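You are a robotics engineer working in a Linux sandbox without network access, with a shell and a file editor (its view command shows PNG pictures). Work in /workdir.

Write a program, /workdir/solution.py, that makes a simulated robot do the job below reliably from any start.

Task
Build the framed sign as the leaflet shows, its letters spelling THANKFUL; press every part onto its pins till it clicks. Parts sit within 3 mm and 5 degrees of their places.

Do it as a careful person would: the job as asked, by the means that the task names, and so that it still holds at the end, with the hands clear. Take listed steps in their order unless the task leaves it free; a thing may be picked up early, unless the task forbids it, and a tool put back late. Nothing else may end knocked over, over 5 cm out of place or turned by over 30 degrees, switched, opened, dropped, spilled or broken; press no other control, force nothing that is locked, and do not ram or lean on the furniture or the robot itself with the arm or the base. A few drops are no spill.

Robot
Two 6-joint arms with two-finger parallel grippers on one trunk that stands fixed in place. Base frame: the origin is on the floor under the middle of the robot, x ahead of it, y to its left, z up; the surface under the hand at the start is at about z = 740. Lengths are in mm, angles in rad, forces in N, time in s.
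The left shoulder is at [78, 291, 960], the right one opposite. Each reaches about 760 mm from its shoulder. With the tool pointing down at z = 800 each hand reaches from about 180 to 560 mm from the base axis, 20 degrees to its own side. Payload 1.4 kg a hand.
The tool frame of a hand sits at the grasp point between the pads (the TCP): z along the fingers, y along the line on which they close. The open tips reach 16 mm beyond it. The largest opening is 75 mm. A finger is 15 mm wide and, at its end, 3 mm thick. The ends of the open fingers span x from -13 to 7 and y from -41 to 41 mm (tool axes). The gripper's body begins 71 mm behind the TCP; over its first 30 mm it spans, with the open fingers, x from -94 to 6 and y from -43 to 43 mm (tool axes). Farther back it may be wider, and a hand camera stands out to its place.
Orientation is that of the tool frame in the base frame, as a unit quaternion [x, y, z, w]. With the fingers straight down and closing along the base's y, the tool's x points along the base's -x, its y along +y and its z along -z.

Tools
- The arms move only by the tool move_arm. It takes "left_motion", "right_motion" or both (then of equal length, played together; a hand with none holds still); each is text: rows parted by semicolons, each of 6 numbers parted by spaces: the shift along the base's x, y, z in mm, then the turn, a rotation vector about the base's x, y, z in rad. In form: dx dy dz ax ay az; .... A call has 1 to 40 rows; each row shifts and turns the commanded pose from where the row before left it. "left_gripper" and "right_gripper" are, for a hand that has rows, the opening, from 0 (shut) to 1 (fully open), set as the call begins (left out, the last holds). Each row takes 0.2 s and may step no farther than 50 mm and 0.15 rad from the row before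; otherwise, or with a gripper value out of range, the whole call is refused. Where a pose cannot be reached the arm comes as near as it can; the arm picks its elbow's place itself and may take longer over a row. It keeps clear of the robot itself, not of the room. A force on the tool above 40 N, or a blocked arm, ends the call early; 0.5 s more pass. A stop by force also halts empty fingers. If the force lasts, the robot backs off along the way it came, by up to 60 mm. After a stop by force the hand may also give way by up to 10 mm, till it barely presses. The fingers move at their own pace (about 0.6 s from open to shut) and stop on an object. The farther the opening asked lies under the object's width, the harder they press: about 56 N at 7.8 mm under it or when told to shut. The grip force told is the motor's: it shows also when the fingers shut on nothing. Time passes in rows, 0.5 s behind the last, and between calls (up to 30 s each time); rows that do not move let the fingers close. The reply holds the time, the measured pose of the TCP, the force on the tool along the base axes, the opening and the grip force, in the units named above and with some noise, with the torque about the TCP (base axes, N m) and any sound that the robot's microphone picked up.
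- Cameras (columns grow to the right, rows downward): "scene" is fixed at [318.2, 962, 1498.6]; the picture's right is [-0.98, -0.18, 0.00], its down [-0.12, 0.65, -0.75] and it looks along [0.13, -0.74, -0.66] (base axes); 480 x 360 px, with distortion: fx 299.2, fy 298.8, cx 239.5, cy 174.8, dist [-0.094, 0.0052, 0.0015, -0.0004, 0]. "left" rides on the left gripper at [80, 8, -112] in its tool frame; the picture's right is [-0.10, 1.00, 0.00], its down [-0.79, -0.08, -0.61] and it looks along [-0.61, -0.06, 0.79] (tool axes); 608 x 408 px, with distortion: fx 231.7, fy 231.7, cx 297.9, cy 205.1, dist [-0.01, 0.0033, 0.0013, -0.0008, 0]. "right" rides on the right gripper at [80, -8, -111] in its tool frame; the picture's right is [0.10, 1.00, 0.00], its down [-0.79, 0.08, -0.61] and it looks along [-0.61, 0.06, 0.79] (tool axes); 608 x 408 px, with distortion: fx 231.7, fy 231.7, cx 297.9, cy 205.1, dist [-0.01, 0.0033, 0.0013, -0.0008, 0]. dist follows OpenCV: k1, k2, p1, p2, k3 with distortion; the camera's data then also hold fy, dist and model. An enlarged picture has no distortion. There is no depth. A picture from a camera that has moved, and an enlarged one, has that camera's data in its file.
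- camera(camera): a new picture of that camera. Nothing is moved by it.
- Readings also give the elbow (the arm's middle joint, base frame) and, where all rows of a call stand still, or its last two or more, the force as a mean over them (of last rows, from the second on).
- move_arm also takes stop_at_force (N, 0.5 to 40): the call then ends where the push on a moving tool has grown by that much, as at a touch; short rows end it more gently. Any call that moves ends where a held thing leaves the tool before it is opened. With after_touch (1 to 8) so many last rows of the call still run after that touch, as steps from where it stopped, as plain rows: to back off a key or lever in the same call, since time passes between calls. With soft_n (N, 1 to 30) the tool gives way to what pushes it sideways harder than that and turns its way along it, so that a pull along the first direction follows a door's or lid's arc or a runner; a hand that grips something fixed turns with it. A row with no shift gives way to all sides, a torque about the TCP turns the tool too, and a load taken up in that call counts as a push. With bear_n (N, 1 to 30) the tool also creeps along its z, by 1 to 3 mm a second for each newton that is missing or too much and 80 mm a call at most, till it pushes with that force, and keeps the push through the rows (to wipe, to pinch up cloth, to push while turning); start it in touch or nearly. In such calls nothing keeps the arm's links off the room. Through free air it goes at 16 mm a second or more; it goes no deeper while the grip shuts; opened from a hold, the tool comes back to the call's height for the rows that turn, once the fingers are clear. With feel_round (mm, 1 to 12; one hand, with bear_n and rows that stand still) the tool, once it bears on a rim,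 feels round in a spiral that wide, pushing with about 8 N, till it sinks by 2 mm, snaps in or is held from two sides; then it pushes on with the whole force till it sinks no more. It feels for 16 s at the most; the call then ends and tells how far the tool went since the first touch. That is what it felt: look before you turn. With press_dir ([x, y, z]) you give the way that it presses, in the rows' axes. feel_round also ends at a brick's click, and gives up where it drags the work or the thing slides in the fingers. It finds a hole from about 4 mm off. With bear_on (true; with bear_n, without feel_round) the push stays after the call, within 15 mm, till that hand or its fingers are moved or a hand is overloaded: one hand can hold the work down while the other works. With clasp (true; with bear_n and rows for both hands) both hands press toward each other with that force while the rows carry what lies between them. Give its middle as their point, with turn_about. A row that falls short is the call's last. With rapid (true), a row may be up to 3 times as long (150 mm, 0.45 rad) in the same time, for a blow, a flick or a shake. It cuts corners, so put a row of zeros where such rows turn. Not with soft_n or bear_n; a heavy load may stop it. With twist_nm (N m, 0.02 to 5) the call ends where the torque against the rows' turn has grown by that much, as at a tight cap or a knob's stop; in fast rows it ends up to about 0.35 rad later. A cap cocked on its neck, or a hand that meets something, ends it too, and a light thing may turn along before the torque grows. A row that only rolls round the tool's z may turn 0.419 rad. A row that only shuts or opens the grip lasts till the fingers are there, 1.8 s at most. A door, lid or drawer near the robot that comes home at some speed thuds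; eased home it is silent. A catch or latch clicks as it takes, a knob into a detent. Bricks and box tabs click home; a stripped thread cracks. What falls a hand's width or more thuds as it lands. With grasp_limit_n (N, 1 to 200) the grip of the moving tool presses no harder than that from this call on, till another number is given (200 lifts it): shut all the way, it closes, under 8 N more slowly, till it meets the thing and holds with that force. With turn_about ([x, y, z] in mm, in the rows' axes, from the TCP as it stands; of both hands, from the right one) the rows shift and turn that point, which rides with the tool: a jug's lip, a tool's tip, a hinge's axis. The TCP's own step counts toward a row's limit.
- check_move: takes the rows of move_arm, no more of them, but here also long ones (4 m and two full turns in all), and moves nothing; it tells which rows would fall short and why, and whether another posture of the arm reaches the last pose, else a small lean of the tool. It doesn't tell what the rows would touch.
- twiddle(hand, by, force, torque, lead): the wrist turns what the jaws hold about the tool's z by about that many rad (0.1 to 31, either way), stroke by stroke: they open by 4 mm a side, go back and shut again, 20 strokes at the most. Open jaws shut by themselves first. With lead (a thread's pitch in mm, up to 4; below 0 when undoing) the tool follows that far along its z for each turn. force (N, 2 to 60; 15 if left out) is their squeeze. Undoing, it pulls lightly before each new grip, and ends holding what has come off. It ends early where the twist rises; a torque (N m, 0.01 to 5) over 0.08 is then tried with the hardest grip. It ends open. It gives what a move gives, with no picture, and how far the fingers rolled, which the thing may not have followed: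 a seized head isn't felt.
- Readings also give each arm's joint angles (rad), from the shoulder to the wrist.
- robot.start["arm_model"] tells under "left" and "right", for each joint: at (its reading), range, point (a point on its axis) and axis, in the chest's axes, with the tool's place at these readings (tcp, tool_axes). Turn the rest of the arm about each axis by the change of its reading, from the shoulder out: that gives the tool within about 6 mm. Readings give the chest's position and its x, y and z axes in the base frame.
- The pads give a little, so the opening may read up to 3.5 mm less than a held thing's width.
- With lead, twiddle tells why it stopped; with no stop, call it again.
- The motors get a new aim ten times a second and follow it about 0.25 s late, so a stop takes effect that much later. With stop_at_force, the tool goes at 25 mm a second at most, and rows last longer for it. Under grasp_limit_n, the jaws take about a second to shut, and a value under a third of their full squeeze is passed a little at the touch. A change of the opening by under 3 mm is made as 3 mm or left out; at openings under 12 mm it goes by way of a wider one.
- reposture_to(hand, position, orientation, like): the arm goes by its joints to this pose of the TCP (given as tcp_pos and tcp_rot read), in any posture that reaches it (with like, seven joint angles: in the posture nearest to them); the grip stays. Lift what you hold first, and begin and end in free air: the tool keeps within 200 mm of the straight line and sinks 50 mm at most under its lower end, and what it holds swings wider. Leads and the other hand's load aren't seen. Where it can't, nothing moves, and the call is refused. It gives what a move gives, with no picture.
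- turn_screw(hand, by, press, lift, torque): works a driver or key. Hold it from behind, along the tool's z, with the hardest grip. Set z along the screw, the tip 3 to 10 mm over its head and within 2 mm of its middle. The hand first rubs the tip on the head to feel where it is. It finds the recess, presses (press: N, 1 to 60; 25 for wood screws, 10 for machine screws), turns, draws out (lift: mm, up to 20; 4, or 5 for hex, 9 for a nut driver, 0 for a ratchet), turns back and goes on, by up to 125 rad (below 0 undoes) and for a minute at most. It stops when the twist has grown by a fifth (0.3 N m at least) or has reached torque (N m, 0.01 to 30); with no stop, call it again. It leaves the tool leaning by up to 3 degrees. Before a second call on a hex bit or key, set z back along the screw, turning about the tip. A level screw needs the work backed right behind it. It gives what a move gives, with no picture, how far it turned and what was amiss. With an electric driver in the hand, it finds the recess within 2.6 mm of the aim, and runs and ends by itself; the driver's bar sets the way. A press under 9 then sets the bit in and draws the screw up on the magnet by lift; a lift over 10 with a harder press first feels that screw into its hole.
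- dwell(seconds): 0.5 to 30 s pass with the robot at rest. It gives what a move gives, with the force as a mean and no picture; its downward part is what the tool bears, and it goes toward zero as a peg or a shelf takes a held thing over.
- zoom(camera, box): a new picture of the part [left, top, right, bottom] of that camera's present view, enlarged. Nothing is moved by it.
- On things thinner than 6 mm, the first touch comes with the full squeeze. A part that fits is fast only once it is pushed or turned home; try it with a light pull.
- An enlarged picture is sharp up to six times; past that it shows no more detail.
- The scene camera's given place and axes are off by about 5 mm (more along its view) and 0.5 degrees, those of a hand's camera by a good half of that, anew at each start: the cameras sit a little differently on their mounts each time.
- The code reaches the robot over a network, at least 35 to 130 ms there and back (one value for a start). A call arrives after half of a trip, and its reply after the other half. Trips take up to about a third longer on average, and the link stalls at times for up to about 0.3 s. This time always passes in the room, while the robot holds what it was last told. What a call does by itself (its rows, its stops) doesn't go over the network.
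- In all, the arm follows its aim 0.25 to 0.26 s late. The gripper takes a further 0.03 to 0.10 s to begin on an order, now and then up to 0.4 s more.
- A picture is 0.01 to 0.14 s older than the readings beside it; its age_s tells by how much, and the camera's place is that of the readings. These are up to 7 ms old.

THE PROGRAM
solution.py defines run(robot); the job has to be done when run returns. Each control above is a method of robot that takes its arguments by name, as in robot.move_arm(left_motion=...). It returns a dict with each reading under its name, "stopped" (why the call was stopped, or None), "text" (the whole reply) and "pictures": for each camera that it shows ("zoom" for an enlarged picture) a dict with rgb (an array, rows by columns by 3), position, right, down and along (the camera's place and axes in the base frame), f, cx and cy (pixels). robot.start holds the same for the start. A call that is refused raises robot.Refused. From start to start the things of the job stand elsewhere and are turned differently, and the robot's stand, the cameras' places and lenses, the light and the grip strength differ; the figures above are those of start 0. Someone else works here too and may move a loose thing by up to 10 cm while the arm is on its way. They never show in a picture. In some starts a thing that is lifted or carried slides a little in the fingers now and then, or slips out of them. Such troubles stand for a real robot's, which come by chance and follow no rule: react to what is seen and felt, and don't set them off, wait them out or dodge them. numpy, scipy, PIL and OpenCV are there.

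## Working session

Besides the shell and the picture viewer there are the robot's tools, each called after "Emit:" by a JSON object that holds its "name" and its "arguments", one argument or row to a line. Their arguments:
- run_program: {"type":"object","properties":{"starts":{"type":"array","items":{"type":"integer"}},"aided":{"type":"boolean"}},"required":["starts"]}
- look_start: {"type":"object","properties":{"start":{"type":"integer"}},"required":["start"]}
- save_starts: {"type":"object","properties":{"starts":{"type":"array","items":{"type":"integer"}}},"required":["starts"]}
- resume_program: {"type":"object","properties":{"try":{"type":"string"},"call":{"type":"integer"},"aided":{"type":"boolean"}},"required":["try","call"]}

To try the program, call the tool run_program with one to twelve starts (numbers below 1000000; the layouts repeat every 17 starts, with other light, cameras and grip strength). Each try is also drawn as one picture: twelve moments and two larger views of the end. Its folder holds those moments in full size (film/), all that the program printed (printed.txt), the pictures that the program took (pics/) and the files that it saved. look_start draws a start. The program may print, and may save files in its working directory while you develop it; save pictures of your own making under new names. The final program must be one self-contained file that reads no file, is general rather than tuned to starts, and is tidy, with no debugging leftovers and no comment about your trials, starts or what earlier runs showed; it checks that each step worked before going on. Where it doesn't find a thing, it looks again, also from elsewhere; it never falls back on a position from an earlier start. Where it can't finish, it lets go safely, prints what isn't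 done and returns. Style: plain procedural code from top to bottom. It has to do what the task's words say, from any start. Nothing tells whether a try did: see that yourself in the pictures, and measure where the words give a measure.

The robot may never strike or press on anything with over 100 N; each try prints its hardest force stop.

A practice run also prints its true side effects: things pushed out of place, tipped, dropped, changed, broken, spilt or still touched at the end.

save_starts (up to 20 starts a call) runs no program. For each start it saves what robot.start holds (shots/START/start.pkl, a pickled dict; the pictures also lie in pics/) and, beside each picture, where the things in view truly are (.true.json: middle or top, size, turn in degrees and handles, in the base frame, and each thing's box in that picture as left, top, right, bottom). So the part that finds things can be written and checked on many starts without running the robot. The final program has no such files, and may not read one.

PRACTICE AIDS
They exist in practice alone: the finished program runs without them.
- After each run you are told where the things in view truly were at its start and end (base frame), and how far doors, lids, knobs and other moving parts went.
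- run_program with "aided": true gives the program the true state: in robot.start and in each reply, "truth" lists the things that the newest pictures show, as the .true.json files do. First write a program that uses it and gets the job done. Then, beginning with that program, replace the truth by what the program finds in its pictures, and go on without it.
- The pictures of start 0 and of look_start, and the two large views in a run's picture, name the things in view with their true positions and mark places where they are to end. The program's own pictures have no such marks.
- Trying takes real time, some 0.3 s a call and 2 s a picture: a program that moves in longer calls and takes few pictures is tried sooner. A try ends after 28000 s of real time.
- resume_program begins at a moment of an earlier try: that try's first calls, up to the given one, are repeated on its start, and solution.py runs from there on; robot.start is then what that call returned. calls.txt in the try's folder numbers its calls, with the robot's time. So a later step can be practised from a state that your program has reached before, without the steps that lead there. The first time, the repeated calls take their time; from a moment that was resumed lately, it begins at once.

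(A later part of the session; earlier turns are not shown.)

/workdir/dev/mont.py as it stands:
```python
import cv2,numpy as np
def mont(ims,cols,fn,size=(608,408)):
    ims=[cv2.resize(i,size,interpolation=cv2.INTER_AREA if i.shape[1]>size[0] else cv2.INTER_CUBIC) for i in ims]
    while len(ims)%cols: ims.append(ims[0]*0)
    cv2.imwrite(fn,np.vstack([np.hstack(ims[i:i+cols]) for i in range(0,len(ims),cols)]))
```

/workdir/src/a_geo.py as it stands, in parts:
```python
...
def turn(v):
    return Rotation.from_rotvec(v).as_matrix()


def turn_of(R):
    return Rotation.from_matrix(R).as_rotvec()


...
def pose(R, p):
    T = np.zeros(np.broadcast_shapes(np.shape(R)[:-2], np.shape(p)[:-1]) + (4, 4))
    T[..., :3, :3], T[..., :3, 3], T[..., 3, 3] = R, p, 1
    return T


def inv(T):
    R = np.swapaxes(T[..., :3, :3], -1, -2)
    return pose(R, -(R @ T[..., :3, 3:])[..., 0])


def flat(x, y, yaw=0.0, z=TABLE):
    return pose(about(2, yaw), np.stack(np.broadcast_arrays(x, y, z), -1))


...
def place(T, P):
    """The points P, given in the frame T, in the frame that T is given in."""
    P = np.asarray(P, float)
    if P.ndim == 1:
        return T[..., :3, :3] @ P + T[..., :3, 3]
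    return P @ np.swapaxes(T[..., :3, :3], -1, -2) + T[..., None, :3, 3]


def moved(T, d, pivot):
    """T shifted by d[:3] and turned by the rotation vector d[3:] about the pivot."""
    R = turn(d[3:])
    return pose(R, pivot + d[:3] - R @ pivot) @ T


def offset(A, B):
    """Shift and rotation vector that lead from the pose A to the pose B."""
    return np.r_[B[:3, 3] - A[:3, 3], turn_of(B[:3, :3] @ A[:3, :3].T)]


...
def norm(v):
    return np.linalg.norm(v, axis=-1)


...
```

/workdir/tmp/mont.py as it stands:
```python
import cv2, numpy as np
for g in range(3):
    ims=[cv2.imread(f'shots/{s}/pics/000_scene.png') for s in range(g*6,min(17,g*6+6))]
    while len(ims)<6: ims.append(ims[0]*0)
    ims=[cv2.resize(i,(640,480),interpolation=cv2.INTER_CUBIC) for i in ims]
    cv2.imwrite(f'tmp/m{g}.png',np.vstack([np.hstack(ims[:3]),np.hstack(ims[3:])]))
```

```bash
cd /workdir; cat > src/b_kit.py <<'E'

# ---------------------------------------------------------------- the kit
# Each part is an outline with a height, holes (x, y, radius) and pins (x, y, radius, height), in mm.

def rect(a, b):
    return [(-a / 2, -b / 2), (a / 2, -b / 2), (a / 2, b / 2), (-a / 2, b / 2)]


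def paired(items):
    return [(s * item[0],) + item[1:] for item in items for s in (-1, 1)]


def make_shape(loops, height, holes=(), pins=()):
    loops = [np.array(loop, float) for loop in loops]
    low, high = loops[0].min(0), loops[0].max(0)
    inside = np.zeros(((high - low + 24) * 4).astype(int)[::-1], np.uint8)
    cv2.fillPoly(inside, [np.round((loop - low + 12) * 64).astype(np.int32) for loop in loops], 1, shift=4)
    depth = (cv2.distanceTransform(inside, cv2.DIST_L2, 5) - cv2.distanceTransform(1 - inside, cv2.DIST_L2, 5)) / 4
    holes, pins = np.array(holes, float).reshape(-1, 3), np.array(pins, float).reshape(-1, 4)
    top = height + max(pins[:, 3], default=0)
    box = np.array([(x, y, z) for z in (0, top) for x, y in rect(*(high - low)) + (low + high) / 2])
    return dict(loops=loops, h=height, top=top, holes=holes, pins=pins, low=low, high=high, depth=depth, box=box,
                radius=norm(loops[0]).max())


def depth_in(shape, xy):
    """How deep the points lie inside the outline; negative outside, down to about -12."""
    ij = np.round((xy - shape['low'] + 12) * 4).astype(int)
    rows, columns = shape['depth'].shape
    return shape['depth'][np.clip(ij[..., 1], 0, rows - 1), np.clip(ij[..., 0], 0, columns - 1)]


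WORD = 'THANKFUL'
ARC = np.linspace(0, np.pi, 13)
LETTER_OUTLINES = {
    'T': [[(-4.5, -22), (4.5, -22), (4.5, 13), (16.5, 13), (16.5, 22), (-16.5, 22), (-16.5, 13), (-4.5, 13)]],
    'H': [[(-16.5, -22), (-7.5, -22), (-7.5, -4.5), (7.5, -4.5), (7.5, -22), (16.5, -22), (16.5, 22), (7.5, 22),
           (7.5, 4.5), (-7.5, 4.5), (-7.5, 22), (-16.5, 22)]],
    'A': [[(-17.5, -22), (-7.9, -22), (-5.9, -14), (5.9, -14), (7.9, -22), (17.5, -22), (5.6, 22), (-5.6, 22)],
          [(-3.9, -6), (0, 10), (3.9, -6)]],
    'N': [[(-16.5, -22), (-7.5, -22), (-7.5, 4), (5.5, -22), (16.5, -22), (16.5, 22), (7.5, 22), (7.5, -4),
           (-5.5, 22), (-16.5, 22)]],
    'K': [[(-16, -22), (-7, -22), (-7, -9.2), (-2.5, -3.2), (6.5, -22), (16.4, -22), (3.5, 5), (16, 22), (5, 22),
           (-7, 5.9), (-7, 22), (-16, 22)]],
    'F': [[(-16.5, -22), (-7.5, -22), (-7.5, -5.5), (11.5, -5.5), (11.5, 3.5), (-7.5, 3.5), (-7.5, 13), (16.5, 13),
           (16.5, 22), (-16.5, 22)]],
    'U': [[(-16.5, 22), *zip(-16.5 * np.cos(ARC), -5.5 - 16.5 * np.sin(ARC)), (16.5, 22), (7.5, 22),
           *zip(7.5 * np.cos(ARC), -5.5 - 7.5 * np.sin(ARC)), (-7.5, 22)]],
    'L': [[(-16.5, -22), (16.5, -22), (16.5, -13), (-7.5, -13), (-7.5, 22), (-16.5, 22)]]}
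LETTER_HOLES = {'T': [(0, 16.5), (0, -16.5)], 'H': [(-12, 15), (12, -15)], 'A': [(0, 16.3), (0, -10)],
                'N': [(-12, 15), (12, -15)], 'K': [(-11.5, 15), (-11.5, -15)], 'F': [(10, 17.5), (-12, -15)],
                'U': [(-12, 14), (12, 14)], 'L': [(-12, 15), (10, -17.5)]}
LETTER_AT = {letter: (i - 3.5) * 38 for i, letter in enumerate(WORD)}
SPRIG = np.array([
    (-50.7, 8.0), (-46.0, 3.2), (-39.7, -0.6), (-34.4, -2.6), (-29.3, -3.3), (-23.8, -2.7), (-18.8, -1.0),
    (-18.2, -2.0), (-23.6, -5.1), (-28.8, -9.4), (-32.7, -14.5), (-26.7, -15.4), (-19.4, -14.9), (-12.9, -13.1),
    (-6.9, -9.5), (-1.7, -3.6), (7.0, -4.5), (7.2, -5.2), (2.3, -9.2), (-2.0, -14.8), (-4.7, -21.0), (2.6, -20.4),
    (10.1, -17.9), (15.5, -14.1), (18.9, -10.0), (21.0, -5.9), (29.7, -6.7), (29.9, -7.6), (25.9, -11.4),
    (22.9, -15.8), (21.2, -20.0), (27.6, -19.0), (33.9, -16.2), (38.1, -12.4), (40.9, -8.0), (46.3, -8.6),
    (48.1, -7.8), (48.9, -5.8), (47.9, -4.0), (46.6, -3.4), (26.6, -1.0), (24.7, 4.8), (21.2, 9.7), (16.6, 13.2),
    (10.6, 15.9), (5.2, 17.0), (6.3, 11.5), (9.1, 5.4), (12.5, 1.0), (12.0, 0.5), (3.5, 1.3), (1.7, 6.5),
    (-1.7, 11.4), (-6.4, 15.0), (-13.0, 17.9), (-19.7, 19.0), (-18.5, 14.2), (-15.4, 8.4), (-11.8, 3.9),
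    (-12.3, 3.3), (-18.2, 4.1), (-22.9, 7.9), (-27.8, 10.3), (-33.4, 11.5), (-39.5, 11.3), (-45.9, 10.0)])
HEART_SIDE = [(21.1 * np.sin(t) ** 3, 3.3 + 1.32 * (13 * np.cos(t) - 5 * np.cos(2 * t) - 2 * np.cos(3 * t) - np.cos(4 * t)))
              for t in np.radians(np.arange(150, 29, -12))]
HEART = [(0, -18.2), *HEART_SIDE, (0, 11.5), *[(-x, y) for x, y in HEART_SIDE[::-1]]]

SHAPES = {
    'board': make_shape([rect(360, 210)], 10, pins=paired([
        (120, 94, 3, 11.5), (120, -94, 3, 11.5), (169, 75, 3, 11.5), (169, -75, 3, 11.5),
        (120, 69.33, 3, 8.5), (135, 12, 3, 8.5), (147, -70.33, 3, 8.5)])),
    'top plank': make_shape([rect(314, 54.4)], 9.6, paired([(120, 14, 3.35)]), paired([(10, 6, 1.8, 7.5)])),
    'bottom plank': make_shape([rect(314, 54.4)], 9.6, paired([(147, -15, 3.35)]),
                               paired([(115, 5.1, 1.8, 7.5), (67.85, 6.95, 1.8, 7.5)])),
    'word plank': make_shape([rect(314, 54.3)], 17.6, pins=[(LETTER_AT[letter] + x, y, 1.8, 7.5)
                                                            for letter in WORD for x, y in LETTER_HOLES[letter]]),
    'long rail': make_shape([rect(314, 21.8)], 24.9, paired([(120, 0, 3.4)])),
    'short rail': make_shape([rect(210, 21.8)], 24.9, paired([(75, 0, 3.4)])),
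    'left sprig': make_shape([SPRIG], 9.9, [(-30.7, 4, 2.2), (16.4, 5.8, 2.2)]),
    'right sprig': make_shape([SPRIG[::-1] * (-1, 1)], 9.9, [(30.7, 4, 2.2), (-16.4, 5.8, 2.2)]),
    'heart': make_shape([HEART], 9.8, paired([(10, 6.25, 2.2)])),
    **{letter: make_shape(LETTER_OUTLINES[letter], 10.8, [(x, y, 2.2) for x, y in LETTER_HOLES[letter]])
       for letter in WORD}}
REVERSIBLE = ('long rail', 'short rail', 'H', 'N')

# The leaflet's steps: each part with its place on the board (x, y, turn, height of its underside).
STEPS = [
    [('top plank', flat(0, 55.33, 0, 10)), ('bottom plank', flat(0, -55.33, 0, 10))],
    [('word plank', flat(0, 0, 0, 10))],
    [('long rail', flat(0, 94, 0, 10)), ('long rail', flat(0, -94, 0, 10))],
    [('short rail', flat(-169, 0, np.pi / 2, 10)), ('short rail', flat(169, 0, np.pi / 2, 10))],
    [(letter, flat(LETTER_AT[letter], 0, 0, 27.8)) for letter in WORD[:4]],
    [(letter, flat(LETTER_AT[letter], 0, 0, 27.8)) for letter in WORD[4:]],
    [('left sprig', flat(-84.3, -54.2, 0, 19.8)), ('right sprig', flat(84.3, -54.2, 0, 19.8))],
    [('heart', flat(0, 55.08, 0, 19.8))]]
SEATS = [seat for step in STEPS for seat in step]
KIT = ['board'] + [kind for kind, _ in SEATS]

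E
cat > src/d_fit.py <<'E'

# ---------------------------------------------------------------- fitting shapes to pictures
# A picture holds its pixels, focal length f, centre c, camera pose T and a mask of the gripper.

OUTLINE, CREASE, FOOT, UPRIGHT, HOLE, PIN = range(6)
EDGE_WEIGHT = np.array([1, .7, .3, .5, 1, .8])


def project(picture, X):
    Y = place(inv(picture['T']), X)
    return picture['c'] + picture['f'] * Y[..., :2] / np.maximum(Y[..., 2:], 1), Y[..., 2]


def in_view(picture, X, border=4):
    uv, depth = project(picture, X)
    rows, columns = picture['mask'].shape
    ok = (depth > 20) & (uv > border).all(-1) & (uv[..., 0] < columns - border - 1) & (uv[..., 1] < rows - border - 1)
    ok[ok] = ~picture['mask'][uv[ok][:, 1].astype(int), uv[ok][:, 0].astype(int)]
    return ok


def hidden(shape, eye, P, margin):
    """Which of the points P the shape hides from the eye, all in the shape's frame."""
    ray = eye - P
    rise = np.maximum(ray[:, 2], 1e-3)
    near, far = np.clip(-P[:, 2] / rise, 0, 1), np.clip((shape['h'] - P[:, 2]) / rise, 0, 1)
    t = near[:, None] + (far - near)[:, None] * np.linspace(0, 1, 12)
    out = (depth_in(shape, P[:, None, :2] + t[..., None] * ray[:, None, :2]).max(1) > -margin) & (far - near > 1e-3)
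    if len(shape['pins']):
        to_pin = shape['pins'][None, :, :2] - P[:, None, :2]
        t = (to_pin * ray[:, None, :2]).sum(2) / ((ray[:, :2] ** 2).sum(1)[:, None] + 1e-9)
        t = np.clip(t, ((shape['h'] - P[:, 2]) / rise)[:, None],
                    (shape['h'] + shape['pins'][:, 3] - P[:, 2:]) / rise[:, None])
        crossing = norm(to_pin - t[..., None] * ray[:, None, :2]) < shape['pins'][:, 2] + .3
        out |= (crossing & (t > 0) & (norm(to_pin) > shape['pins'][:, 2] + .1)).any(1)
    return out


def edges(shape, eye, step):
    """Rows of point, tangent and kind along the shape's edges that face the eye."""
    rows, height = [], shape['h']

    def add(xy, z, tangent, kind):
        row = np.empty((len(xy), 7))
        row[:, :2], row[:, 2], row[:, 3:6], row[:, 6] = xy, z, tangent, kind
        rows.append(row)

    for loop in shape['loops']:
        side = np.roll(loop, -1, 0) - loop
        length = norm(side)
        tangent = np.c_[side / length[:, None], np.zeros(len(loop))]
        before = np.roll(tangent, 1, 0)
        facing = (eye[0] - loop[:, 0]) * tangent[:, 1] > (eye[1] - loop[:, 1]) * tangent[:, 0]
        sharp = (tangent * before).sum(1) < .8
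        starts = np.r_[0, np.cumsum(length)]
        along = np.arange(step / 2, starts[-1], step)
        i = np.searchsorted(starts, along) - 1
        along -= starts[i]
        keep = ~(sharp[i] & (along < .5) | np.roll(sharp, -1)[i] & (length[i] - along < .5))
        i, along = i[keep], along[keep]
        xy = loop[i] + tangent[i, :2] * along[:, None]
        add(xy, height, tangent[i], np.where(facing[i], CREASE, OUTLINE))
        add(xy[facing[i]], 0, tangent[i][facing[i]], FOOT)
        corners = loop[sharp & (np.cross(before, tangent)[:, 2] > 0) & (facing != np.roll(facing, 1))]
        z = np.arange(step / 2 + .5, height - .5, step)
        add(np.repeat(corners, len(z), 0), np.tile(z, len(corners)), (0, 0, 1), UPRIGHT)
    angle = np.arange(16) * np.pi / 8
    for x, y, radius in shape['holes']:
        add((x, y) + radius * np.c_[np.cos(angle), np.sin(angle)], height,
            np.c_[np.sin(angle), -np.cos(angle), 0 * angle], HOLE)
    if len(shape['pins']):
        pins = np.repeat(shape['pins'], 12, 0)
        angle = np.tile([-1.57] * 4 + [1.57] * 4 + [-.8, -.27, .27, .8], len(shape['pins']))
        angle += np.arctan2(eye[1] - pins[:, 1], eye[0] - pins[:, 0])
        up = np.tile([.12, .28, .44, .6] * 2 + [0] * 4, len(shape['pins']))
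        add(pins[:, :2] + pins[:, 2:3] * np.c_[np.cos(angle), np.sin(angle)], height + up * pins[:, 3],
            np.where(up[:, None] > 0, (0, 0, 1), np.c_[-np.sin(angle), np.cos(angle), 0 * angle]), PIN)
    return np.vstack(rows)


def solid(items, others=()):
    """Model of a rigid group of (kind, pose) items: gives the edge samples that a picture shows of it."""
    def model(T, picture, spacing=7.0):
        eye = picture['T'][:3, 3]
        group = [(SHAPES[kind], T @ Ti) for kind, Ti in items]
        rows = [np.empty((0, 8))]
        shown = []
        for i, (shape, W) in enumerate(group + [(SHAPES[kind], W) for kind, W in others]):
            uv, depth = project(picture, place(W, shape['box']))
            low, high = uv.min(0) - 6, uv.max(0) + 6
            if depth.max() < 20 or (high < 0).any() or (low > picture['mask'].shape[::-1]).any():
                continue
            shown.append((i, shape, inv(W), low, high))
            if i < len(group):
                local = place(inv(W), eye)
                distance = norm(local - np.r_[np.clip(local[:2], shape['low'], shape['high']), shape['h']])
                E = edges(shape, local, np.clip(spacing * distance / picture['f'], .8, 6))
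                rows.append(np.c_[place(W, E[:, :3]), E[:, 3:6] @ W[:3, :3].T, E[:, 6], np.full(len(E), i)])
        S = np.vstack(rows)
        S = S[in_view(picture, S[:, :3])]
        uv, keep = project(picture, S[:, :3])[0], np.ones(len(S), bool)
        for i, shape, back, low, high in shown:
            k = keep & (uv > low).all(1) & (uv < high).all(1)
            if k.any():
                keep[k] = ~hidden(shape, place(back, eye), place(back, S[k, :3]), -.35 if i < len(group) else 1)
        return S[keep]
    return model


def profiles(picture, S, reach, pivot):
    """Edge strength across each sample, and how many pixels the sample moves across with the pose."""
    X = S[:, :3]
    uv, depth = project(picture, X)
    tangent = project(picture, X + .1 * S[:, 3:6])[0] - uv
    tangent /= norm(tangent)[:, None] + 1e-9
    normal = np.c_[-tangent[:, 1], tangent[:, 0]]
    line = uv[:, None] + np.arange(-reach - 1, reach + 2)[:, None] * normal[:, None]
    colour = sum(cv2.remap(picture['pixels'], (line + k * tangent[:, None]).astype(np.float32), None,
                           cv2.INTER_LINEAR, borderMode=cv2.BORDER_REPLICATE) for k in (-1.5, 0, 1.5)) / 3
    change = colour[:, 2:] - colour[:, :-2]
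    light = change.mean(2, keepdims=True)
    strength = np.sqrt(light[..., 0] ** 2 + 3 * ((change - light) ** 2).sum(2))
    strength /= 10 * np.sqrt(colour.mean((1, 2)))[:, None] + 20
    slope = np.c_[normal, -((uv - picture['c']) * normal).sum(1) / picture['f']] * (picture['f'] / depth)[:, None]
    slope = slope @ picture['T'][:3, :3].T
    return strength, np.c_[slope, np.cross(X - pivot, slope)]


def nearest_edge(strength, expected, width):
    """Offset in pixels of the edge found near each expected offset, and how clear it is (0 to 1)."""
    reach, row = strength.shape[1] // 2, np.arange(len(strength))
    middle = strength[:, 1:-1]
    peak = np.where((middle >= strength[:, :-2]) & (middle > strength[:, 2:]), middle, 0)
    i = (peak / (peak + .1) * np.exp(-.5 * ((np.arange(1 - reach, reach) - expected[:, None]) / width) ** 2)).argmax(1)
    a, b, c = strength[row, i], strength[row, i + 1], strength[row, i + 2]
    return (i + 1 - reach + np.clip(.5 * (a - c) / np.minimum(a - 2 * b + c, -1e-6), -.5, .5),
            np.clip((peak[row, i] - .025) / .08, 0, 1))


def search(model, T, spread, pictures, pivot):
    """Random search, coarse to fine, for the change of pose that lays most samples on edges."""
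    rng, strengths, slopes = np.random.default_rng(0), [], []
    for picture in pictures:
        S = model(T, picture, 10.0)
        if len(S):
            S = S[rng.permutation(len(S))[:400 // len(pictures)]]
            sway = norm(profiles(picture, S, 1, pivot)[1] * spread)
            reach = int(np.clip(2.5 * np.percentile(sway, 90) + 4, 6, 120))
            strength, J = profiles(picture, S, reach, pivot)
            strength = np.maximum(strength - .02, 0)
            strengths.append(np.pad(strength / (strength + .1), ((0, 0), (120 - reach, 120 - reach))))
            slopes.append(J)
    if not slopes:
        return np.zeros(6)
    strength, J = np.vstack(strengths).astype(np.float32), np.vstack(slopes)
    blur = max(np.sqrt(((J * spread) ** 2).sum(1).mean()) / 5, 1)
    tries = np.vstack([np.zeros(6), rng.normal(size=(2500, 6)) * spread * 1.2])
    while True:
        soft = cv2.GaussianBlur(cv2.dilate(strength, np.ones((1, 2 * int(blur / 2) + 1))), (0, 1), blur * .7)
        hits = soft[np.arange(len(J)), np.clip(tries @ J.T + 120.5, 0, 240).astype(int)].mean(1)
        best = tries[np.argsort(.002 * ((tries / spread) ** 2).sum(1) - hits)[:60]]
        if blur < .9:
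            return best[0]
        scatter = np.linalg.inv(J.T @ J / len(J) / (blur * .45) ** 2 + np.diag(4 / spread ** 2))
        parents = best[rng.integers(0, 60, 1200) // rng.integers(1, 4, 1200)]
        tries = np.vstack([best, parents + rng.normal(size=(1200, 6)) @ np.linalg.cholesky(scatter).T])
        blur *= .72


def fit(model, guess, spread, pictures, pivot=None):
    """Pose near the guess at which the model lies on the pictures' edges, and how well it does."""
    spread = np.array(spread, float)
    pivot = guess[:3, 3] if pivot is None else np.asarray(pivot, float)
    d = search(model, guess, spread, pictures, pivot)
    for width in (2.5, 1.5, 1.2):
        seen = [(picture, model(moved(guess, d, pivot), picture)) for picture in pictures]
        seen = [(S, *profiles(picture, S, 8, pivot + d[:3])) for picture, S in seen if len(S)]
        if sum(len(S) for S, _, _ in seen) < 20:
            return dict(T=guess, score=0.0, marks=0.0, good=0, count=0)
        S, strength, J = (np.vstack(column) for column in zip(*seen))
        kind, step = S[:, 6].astype(int), np.zeros(6)
        for _ in range(5):
            found, clear = nearest_edge(strength, J @ step, width * 1.3)
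            miss = found - J @ step
            weighted = (J * (clear * EDGE_WEIGHT[kind] / (1 + (2 * miss / width) ** 2) ** 2)[:, None]).T / 1.5 ** 2
            information = weighted @ J
            step += np.linalg.solve(information + np.diag(spread ** -2), weighted @ miss - (d + step) / spread ** 2)
        d = np.r_[d[:3] + step[:3], turn_of(turn(step[3:]) @ turn(d[3:]))]
    found, clear = nearest_edge(strength, J @ step, 1.5)
    good = (np.abs(found - J @ step) < 1.2) & (clear > .2)
    marks = kind >= HOLE
    return dict(T=moved(guess, d, pivot), pivot=pivot + d[:3], information=information, count=len(good),
                good=good.sum(), score=np.average(good, weights=EDGE_WEIGHT[kind]),
                marks=(good * clear)[marks].mean() if marks.any() else 0.0,
                error=np.sqrt(np.diag(np.linalg.inv(information + np.diag(spread ** -2)))))

E
cat > tmp/b3.py <<'E'
import sys,pickle; sys.path.insert(0,'dev')
exec(''.join(open(f'src/{f}.py').read() for f in ('a_geo','b_kit','c_arm','d_fit')))
from mont import mont
np.set_printoptions(precision=2,suppress=True,linewidth=200)
D=[]
for s in range(9):
    L=pickle.load(open(f'runs/010_start{s}/log.pkl','rb'));st=pickle.load(open(f'shots/{s}/start.pkl','rb'));n=0
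    Z=[(i,l) for i,l in enumerate(L) if l[0]=='zoom']
    def cam(p):
        u,_,v=np.linalg.svd(np.array([p['right'],p['down'],p['along']]).T);return pose(u@v,p['position'])
    for h,o in (('left',5),('right',14)):
        M=inv(pose(Rotation.from_quat(st[h+'_tcp_rot']).as_matrix(),st[h+'_tcp_pos']))@cam(st['pictures'][h]);ps=[]
        for i,l in Z[o:o+4]:
            p=l[2]['pictures']['zoom'];gap=[x[2][h+'_finger_gap'] for x in L[:i] if 'left_finger_gap' in x[2]][-1]
            px=cv2.imdecode(p['rgb'],1).astype(np.float32)
            ps.append(dict(pixels=px,f=p['f'],c=np.array([p['cx'],p['cy']]),T=M,mask=np.zeros(px.shape[:2],bool),gap=gap))
        D.append(dict(ps=ps,E=np.eye(4),M=M,h=h,s=s,f=st['pictures'][h]['f']))
W=np.array([(7,24,-64),(7,7.5,-10),(7,2.8,14),(7,1.6,15.8),(7,0,15.6),(-2,0,13.5),(-30,0,-10.)]);W0=W.copy()
def wire(T,p,spacing=7):
    rows=[]
    for sgn in(-1,1):
        P=W*[1,sgn,1]+[0,sgn*p['gap']/2,0]
        for i in range(len(P)-1):
            d=P[i+1]-P[i];n=max(int(norm(d)*p['f']/150/spacing),2);u=(np.arange(n)+.5)/n
            rows.append(np.c_[place(T,P[i]+u[:,None]*d),np.tile(T[:3,:3]@d/norm(d),(n,1)),np.zeros(n),i+u+100*(sgn>0)])
    S=np.vstack(rows);return S[in_view(p,S[:,:3])]
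for it in range(6):
    A=np.zeros((21+6*len(D),)*2);g=np.zeros(len(A))
    for k,d in enumerate(D):
        if it<2:
            f=fit(wire,np.eye(4),[2.5,2.5,2.5,.005,.005,.005],d['ps'][:1],pivot=d['M'][:3,3]);f=fit(wire,f['T'],[.7,.7,.7,.004,.004,.004],d['ps'],pivot=np.zeros(3));d['E']=f['T']
        for p in d['ps']:
            S=wire(d['E'],p);st,J=profiles(p,S,12,np.zeros(3));o,c=nearest_edge(st,np.zeros(len(S)),[5,4,3,2,2,2][it]);w=c/(1+(o/[4,3,2,1.5,1,1][it])**2)**2
            R=np.zeros((len(S),21));t=S[:,7]%100;i=t.astype(int);u=t-i;gl=J[:,:3]*np.c_[np.ones(len(S)),np.where(S[:,7]>=100,1,-1),np.ones(len(S))]
            for r in range(len(S)):R[r,3*i[r]:3*i[r]+3]=gl[r]*(1-u[r]);R[r,3*i[r]+3:3*i[r]+6]=gl[r]*u[r]
            JJ=np.c_[R,J];ix=np.r_[0:21,21+6*k:27+6*k];A[np.ix_(ix,ix)]+=(JJ*w[:,None]).T@JJ;g[ix]+=(JJ*w[:,None]).T@o
    pr=np.r_[np.full(21,1/2.**2),np.tile([.3,.3,.3,3e4,3e4,3e4],len(D))];pr[[13,16,19]]=100
    e0=np.r_[(W0-W).ravel(),np.concatenate([-offset(np.eye(4),d['E']) for d in D])]
    x=np.linalg.solve(A+np.diag(pr),g+pr*e0);W=W+x[:21].reshape(7,3)
    for k,d in enumerate(D):d['E']=moved(d['E'],x[21+6*k:27+6*k],d['E'][:3,3])
print(W)
ims=[]
for d in D:
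    f=fit(wire,d['E'],[.5,.5,.5,.003,.003,.003],d['ps']);e=offset(np.eye(4),d['E']);print(d['s'],d['h'],d['M'][:3,3],d['f'],e[:3],np.degrees(e[3:]),'%.2f'%f['score'])
for d in (D[2],D[5]):
    for p in d['ps'][1:]:
        im=(255*(p['pixels'][:,:,::-1]/255)**.6).astype(np.uint8).copy()
        for u in project(p,wire(d['E'],p,5)[:,:3])[0]:cv2.circle(im,tuple(np.round(u*16).astype(int)),14,(0,0,255),-1,cv2.LINE_AA,4)
        ims.append(im)
mont(ims,3,'tmp/x.png')
E
python tmp/b3.py
```

```text
[[  7.38  27.91 -62.16]
 [  6.22   7.62 -10.57]
 [  6.12   2.95  16.23]
 [  6.83   1.77  15.94]
 [  5.54   0.02  16.77]
 [ -5.16   0.03  16.69]
 [-29.27   0.   -11.41]]
0 left [  79.97    7.76 -110.69] 231.7 [ 1.57 -0.5   0.66] [0.19 0.03 0.01] 0.97
0 right [  80.6    -7.97 -110.42] 231.7 [ 1.34  1.25 -0.07] [-0.26 -0.15  0.11] 0.97
1 left [  79.88    7.44 -110.97] 231.7 [-1.86  0.12  3.33] [0.14 0.08 0.45] 0.97
1 right [  80.14   -7.73 -110.74] 231.7 [-5.17 -1.95 -2.06] [-0.14 -0.23  0.29] 0.96
2 left [  79.91    8.13 -111.09] 231.7 [-3.47 -1.21  1.37] [-0.22 -0.06  0.14] 0.96
2 right [  80.7    -7.4  -110.67] 231.7 [3.38 1.01 1.39] [-0.17 -0.07 -0.28] 0.97
3 left [  80.13    7.73 -110.73] 231.7 [ 1.47  1.68 -1.24] [ 0.17  0.11 -0.17] 0.96
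3 right [  79.77   -7.91 -110.84] 231.7 [-1.43  1.99 -0.29] [-0.06 -0.28  0.12] 0.97
4 left [  80.47    7.8  -110.87] 231.7 [ 2.85 -0.81 -1.93] [0.19 0.19 0.25] 0.97
4 right [  80.01   -8.21 -110.73] 231.7 [-2.11  0.61  8.06] [-0.01  0.09 -0.23] 0.95
5 left [  79.89    7.97 -110.81] 231.7 [-2.31  1.68  1.84] [ 0.17  0.04 -0.02] 0.96
5 right [  79.96   -7.97 -110.74] 231.7 [ 1.38 -0.95  0.73] [-0.08  0.04 -0.12] 0.97
6 left [  80.12    7.93 -111.1 ] 231.7 [ 0.48 -4.37  0.06] [ 0.28 -0.3   0.33] 0.97
6 right [  79.69   -7.93 -110.87] 231.7 [-3.07 -1.83 -1.33] [ 0.08 -0.1   0.23] 0.97
7 left [  79.84    8.11 -110.96] 231.7 [ 0.71  1.42 -5.84] [-0.05 -0.02 -0.11] 0.96
7 right [  80.72   -7.48 -110.35] 231.7 [ 2.69  2.9  -0.36] [ 0.29  0.09 -0.16] 0.97
8 left [  80.08    7.76 -110.85] 231.7 [ 3.9  -0.54 -4.13] [-0.02  0.36 -0.04] 0.97
8 right [  80.16   -7.39 -111.02] 231.7 [-4.81  0.58  5.3 ] [-0.38  0.07  0.14] 0.81
```

View /workdir/tmp/x.png

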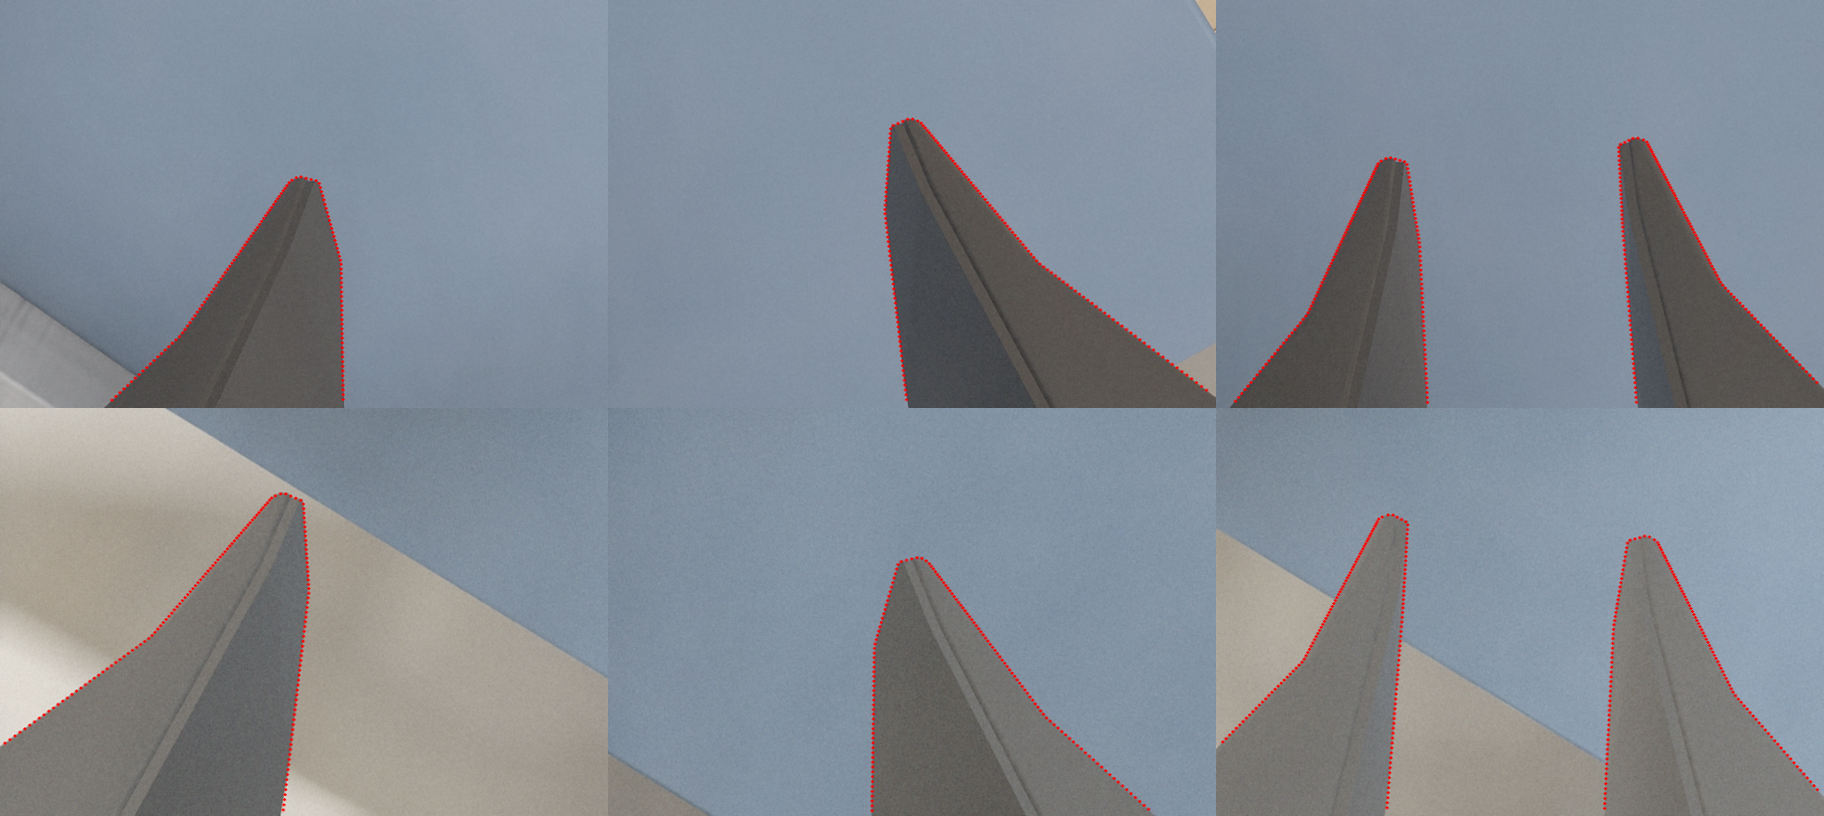

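```bash
cd /workdir; cat > tmp/b4.py <<'E'
import sys,pickle,cv2,numpy as np; sys.path.insert(0,'dev')
from mont import mont
ims=[]
for s in range(9):
    L=pickle.load(open(f'runs/010_start{s}/log.pkl','rb'));Z=[l for l in L if l[0]=='zoom'];o=[]
    for i in (0,1,2,3,4,9,10,11,12,13):
        px=cv2.GaussianBlur(cv2.imdecode(Z[i][2]['pictures']['zoom']['rgb'],1).astype(np.float32),(0,0),.7)+3
        b=np.log(px[...,2]/px[...,0]);t=b[b>.3];o.append('%.2f/%.2f/%.2f'%(*np.percentile(t,[10,50]),np.median(b[330:380,270:330])))
        if i==(13 if s%2==0 else 3): ims.append(cv2.applyColorMap(np.clip((b+.2)*230,0,255).astype(np.uint8),cv2.COLORMAP_TURBO))
    print(s,*o)
mont(ims[:9],3,'tmp/x.png')
E
python tmp/b4.py
```

```text
0 0.34/0.37/-0.06 0.34/0.36/-0.06 0.34/0.37/-0.05 0.34/0.37/-0.04 0.34/0.37/-0.04 0.31/0.34/-0.10 0.31/0.34/-0.10 0.31/0.33/-0.08 0.31/0.33/-0.09 0.31/0.33/-0.08
1 0.31/0.32/-0.11 0.31/0.32/-0.12 0.30/0.32/-0.11 0.30/0.32/-0.11 0.30/0.32/-0.10 0.42/0.44/0.03 0.42/0.44/0.04 0.41/0.44/0.04 0.39/0.42/0.04 0.41/0.44/0.03
2 0.30/0.32/-0.14 0.30/0.31/-0.13 0.30/0.31/-0.13 0.30/0.31/-0.14 0.30/0.31/-0.13 0.31/0.34/-0.06 0.32/0.34/-0.06 0.31/0.34/-0.07 0.31/0.34/-0.07 0.32/0.35/-0.07
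3 0.31/0.34/-0.10 0.31/0.34/-0.10 0.31/0.34/-0.08 0.31/0.33/-0.08 0.31/0.34/-0.07 0.34/0.37/-0.06 0.35/0.38/-0.07 0.34/0.37/-0.04 0.32/0.35/-0.05 0.34/0.37/-0.04
4 0.37/0.40/-0.04 0.37/0.40/-0.04 0.37/0.39/-0.02 0.36/0.38/-0.01 0.36/0.39/-0.01 0.35/0.37/-0.05 0.35/0.38/-0.05 0.36/0.38/-0.03 0.34/0.37/-0.04 0.35/0.38/-0.03
5 0.34/0.38/-0.03 0.34/0.38/-0.03 0.34/0.37/-0.03 0.35/0.38/-0.03 0.34/0.38/-0.02 0.42/0.45/0.03 0.41/0.45/0.03 0.41/0.44/0.04 0.38/0.42/0.04 0.40/0.44/0.04
6 0.35/0.37/-0.06 0.34/0.37/-0.06 0.34/0.37/-0.05 0.34/0.36/-0.06 0.34/0.37/-0.05 0.37/0.40/-0.02 0.38/0.41/-0.02 0.38/0.40/-0.00 0.36/0.39/-0.01 0.38/0.40/-0.01
7 0.41/0.45/0.04 0.41/0.44/0.05 0.41/0.44/0.06 0.42/0.45/0.05 0.41/0.45/0.05 0.41/0.44/0.02 0.41/0.44/0.02 0.41/0.43/0.03 0.37/0.41/0.03 0.38/0.42/0.03
8 0.44/0.47/0.06 0.44/0.47/0.06 0.43/0.47/0.07 0.43/0.47/0.07 0.44/0.48/0.07 0.45/0.48/0.08 0.45/0.49/0.08 0.45/0.48/0.08 0.44/0.47/0.09 0.45/0.48/0.09
```

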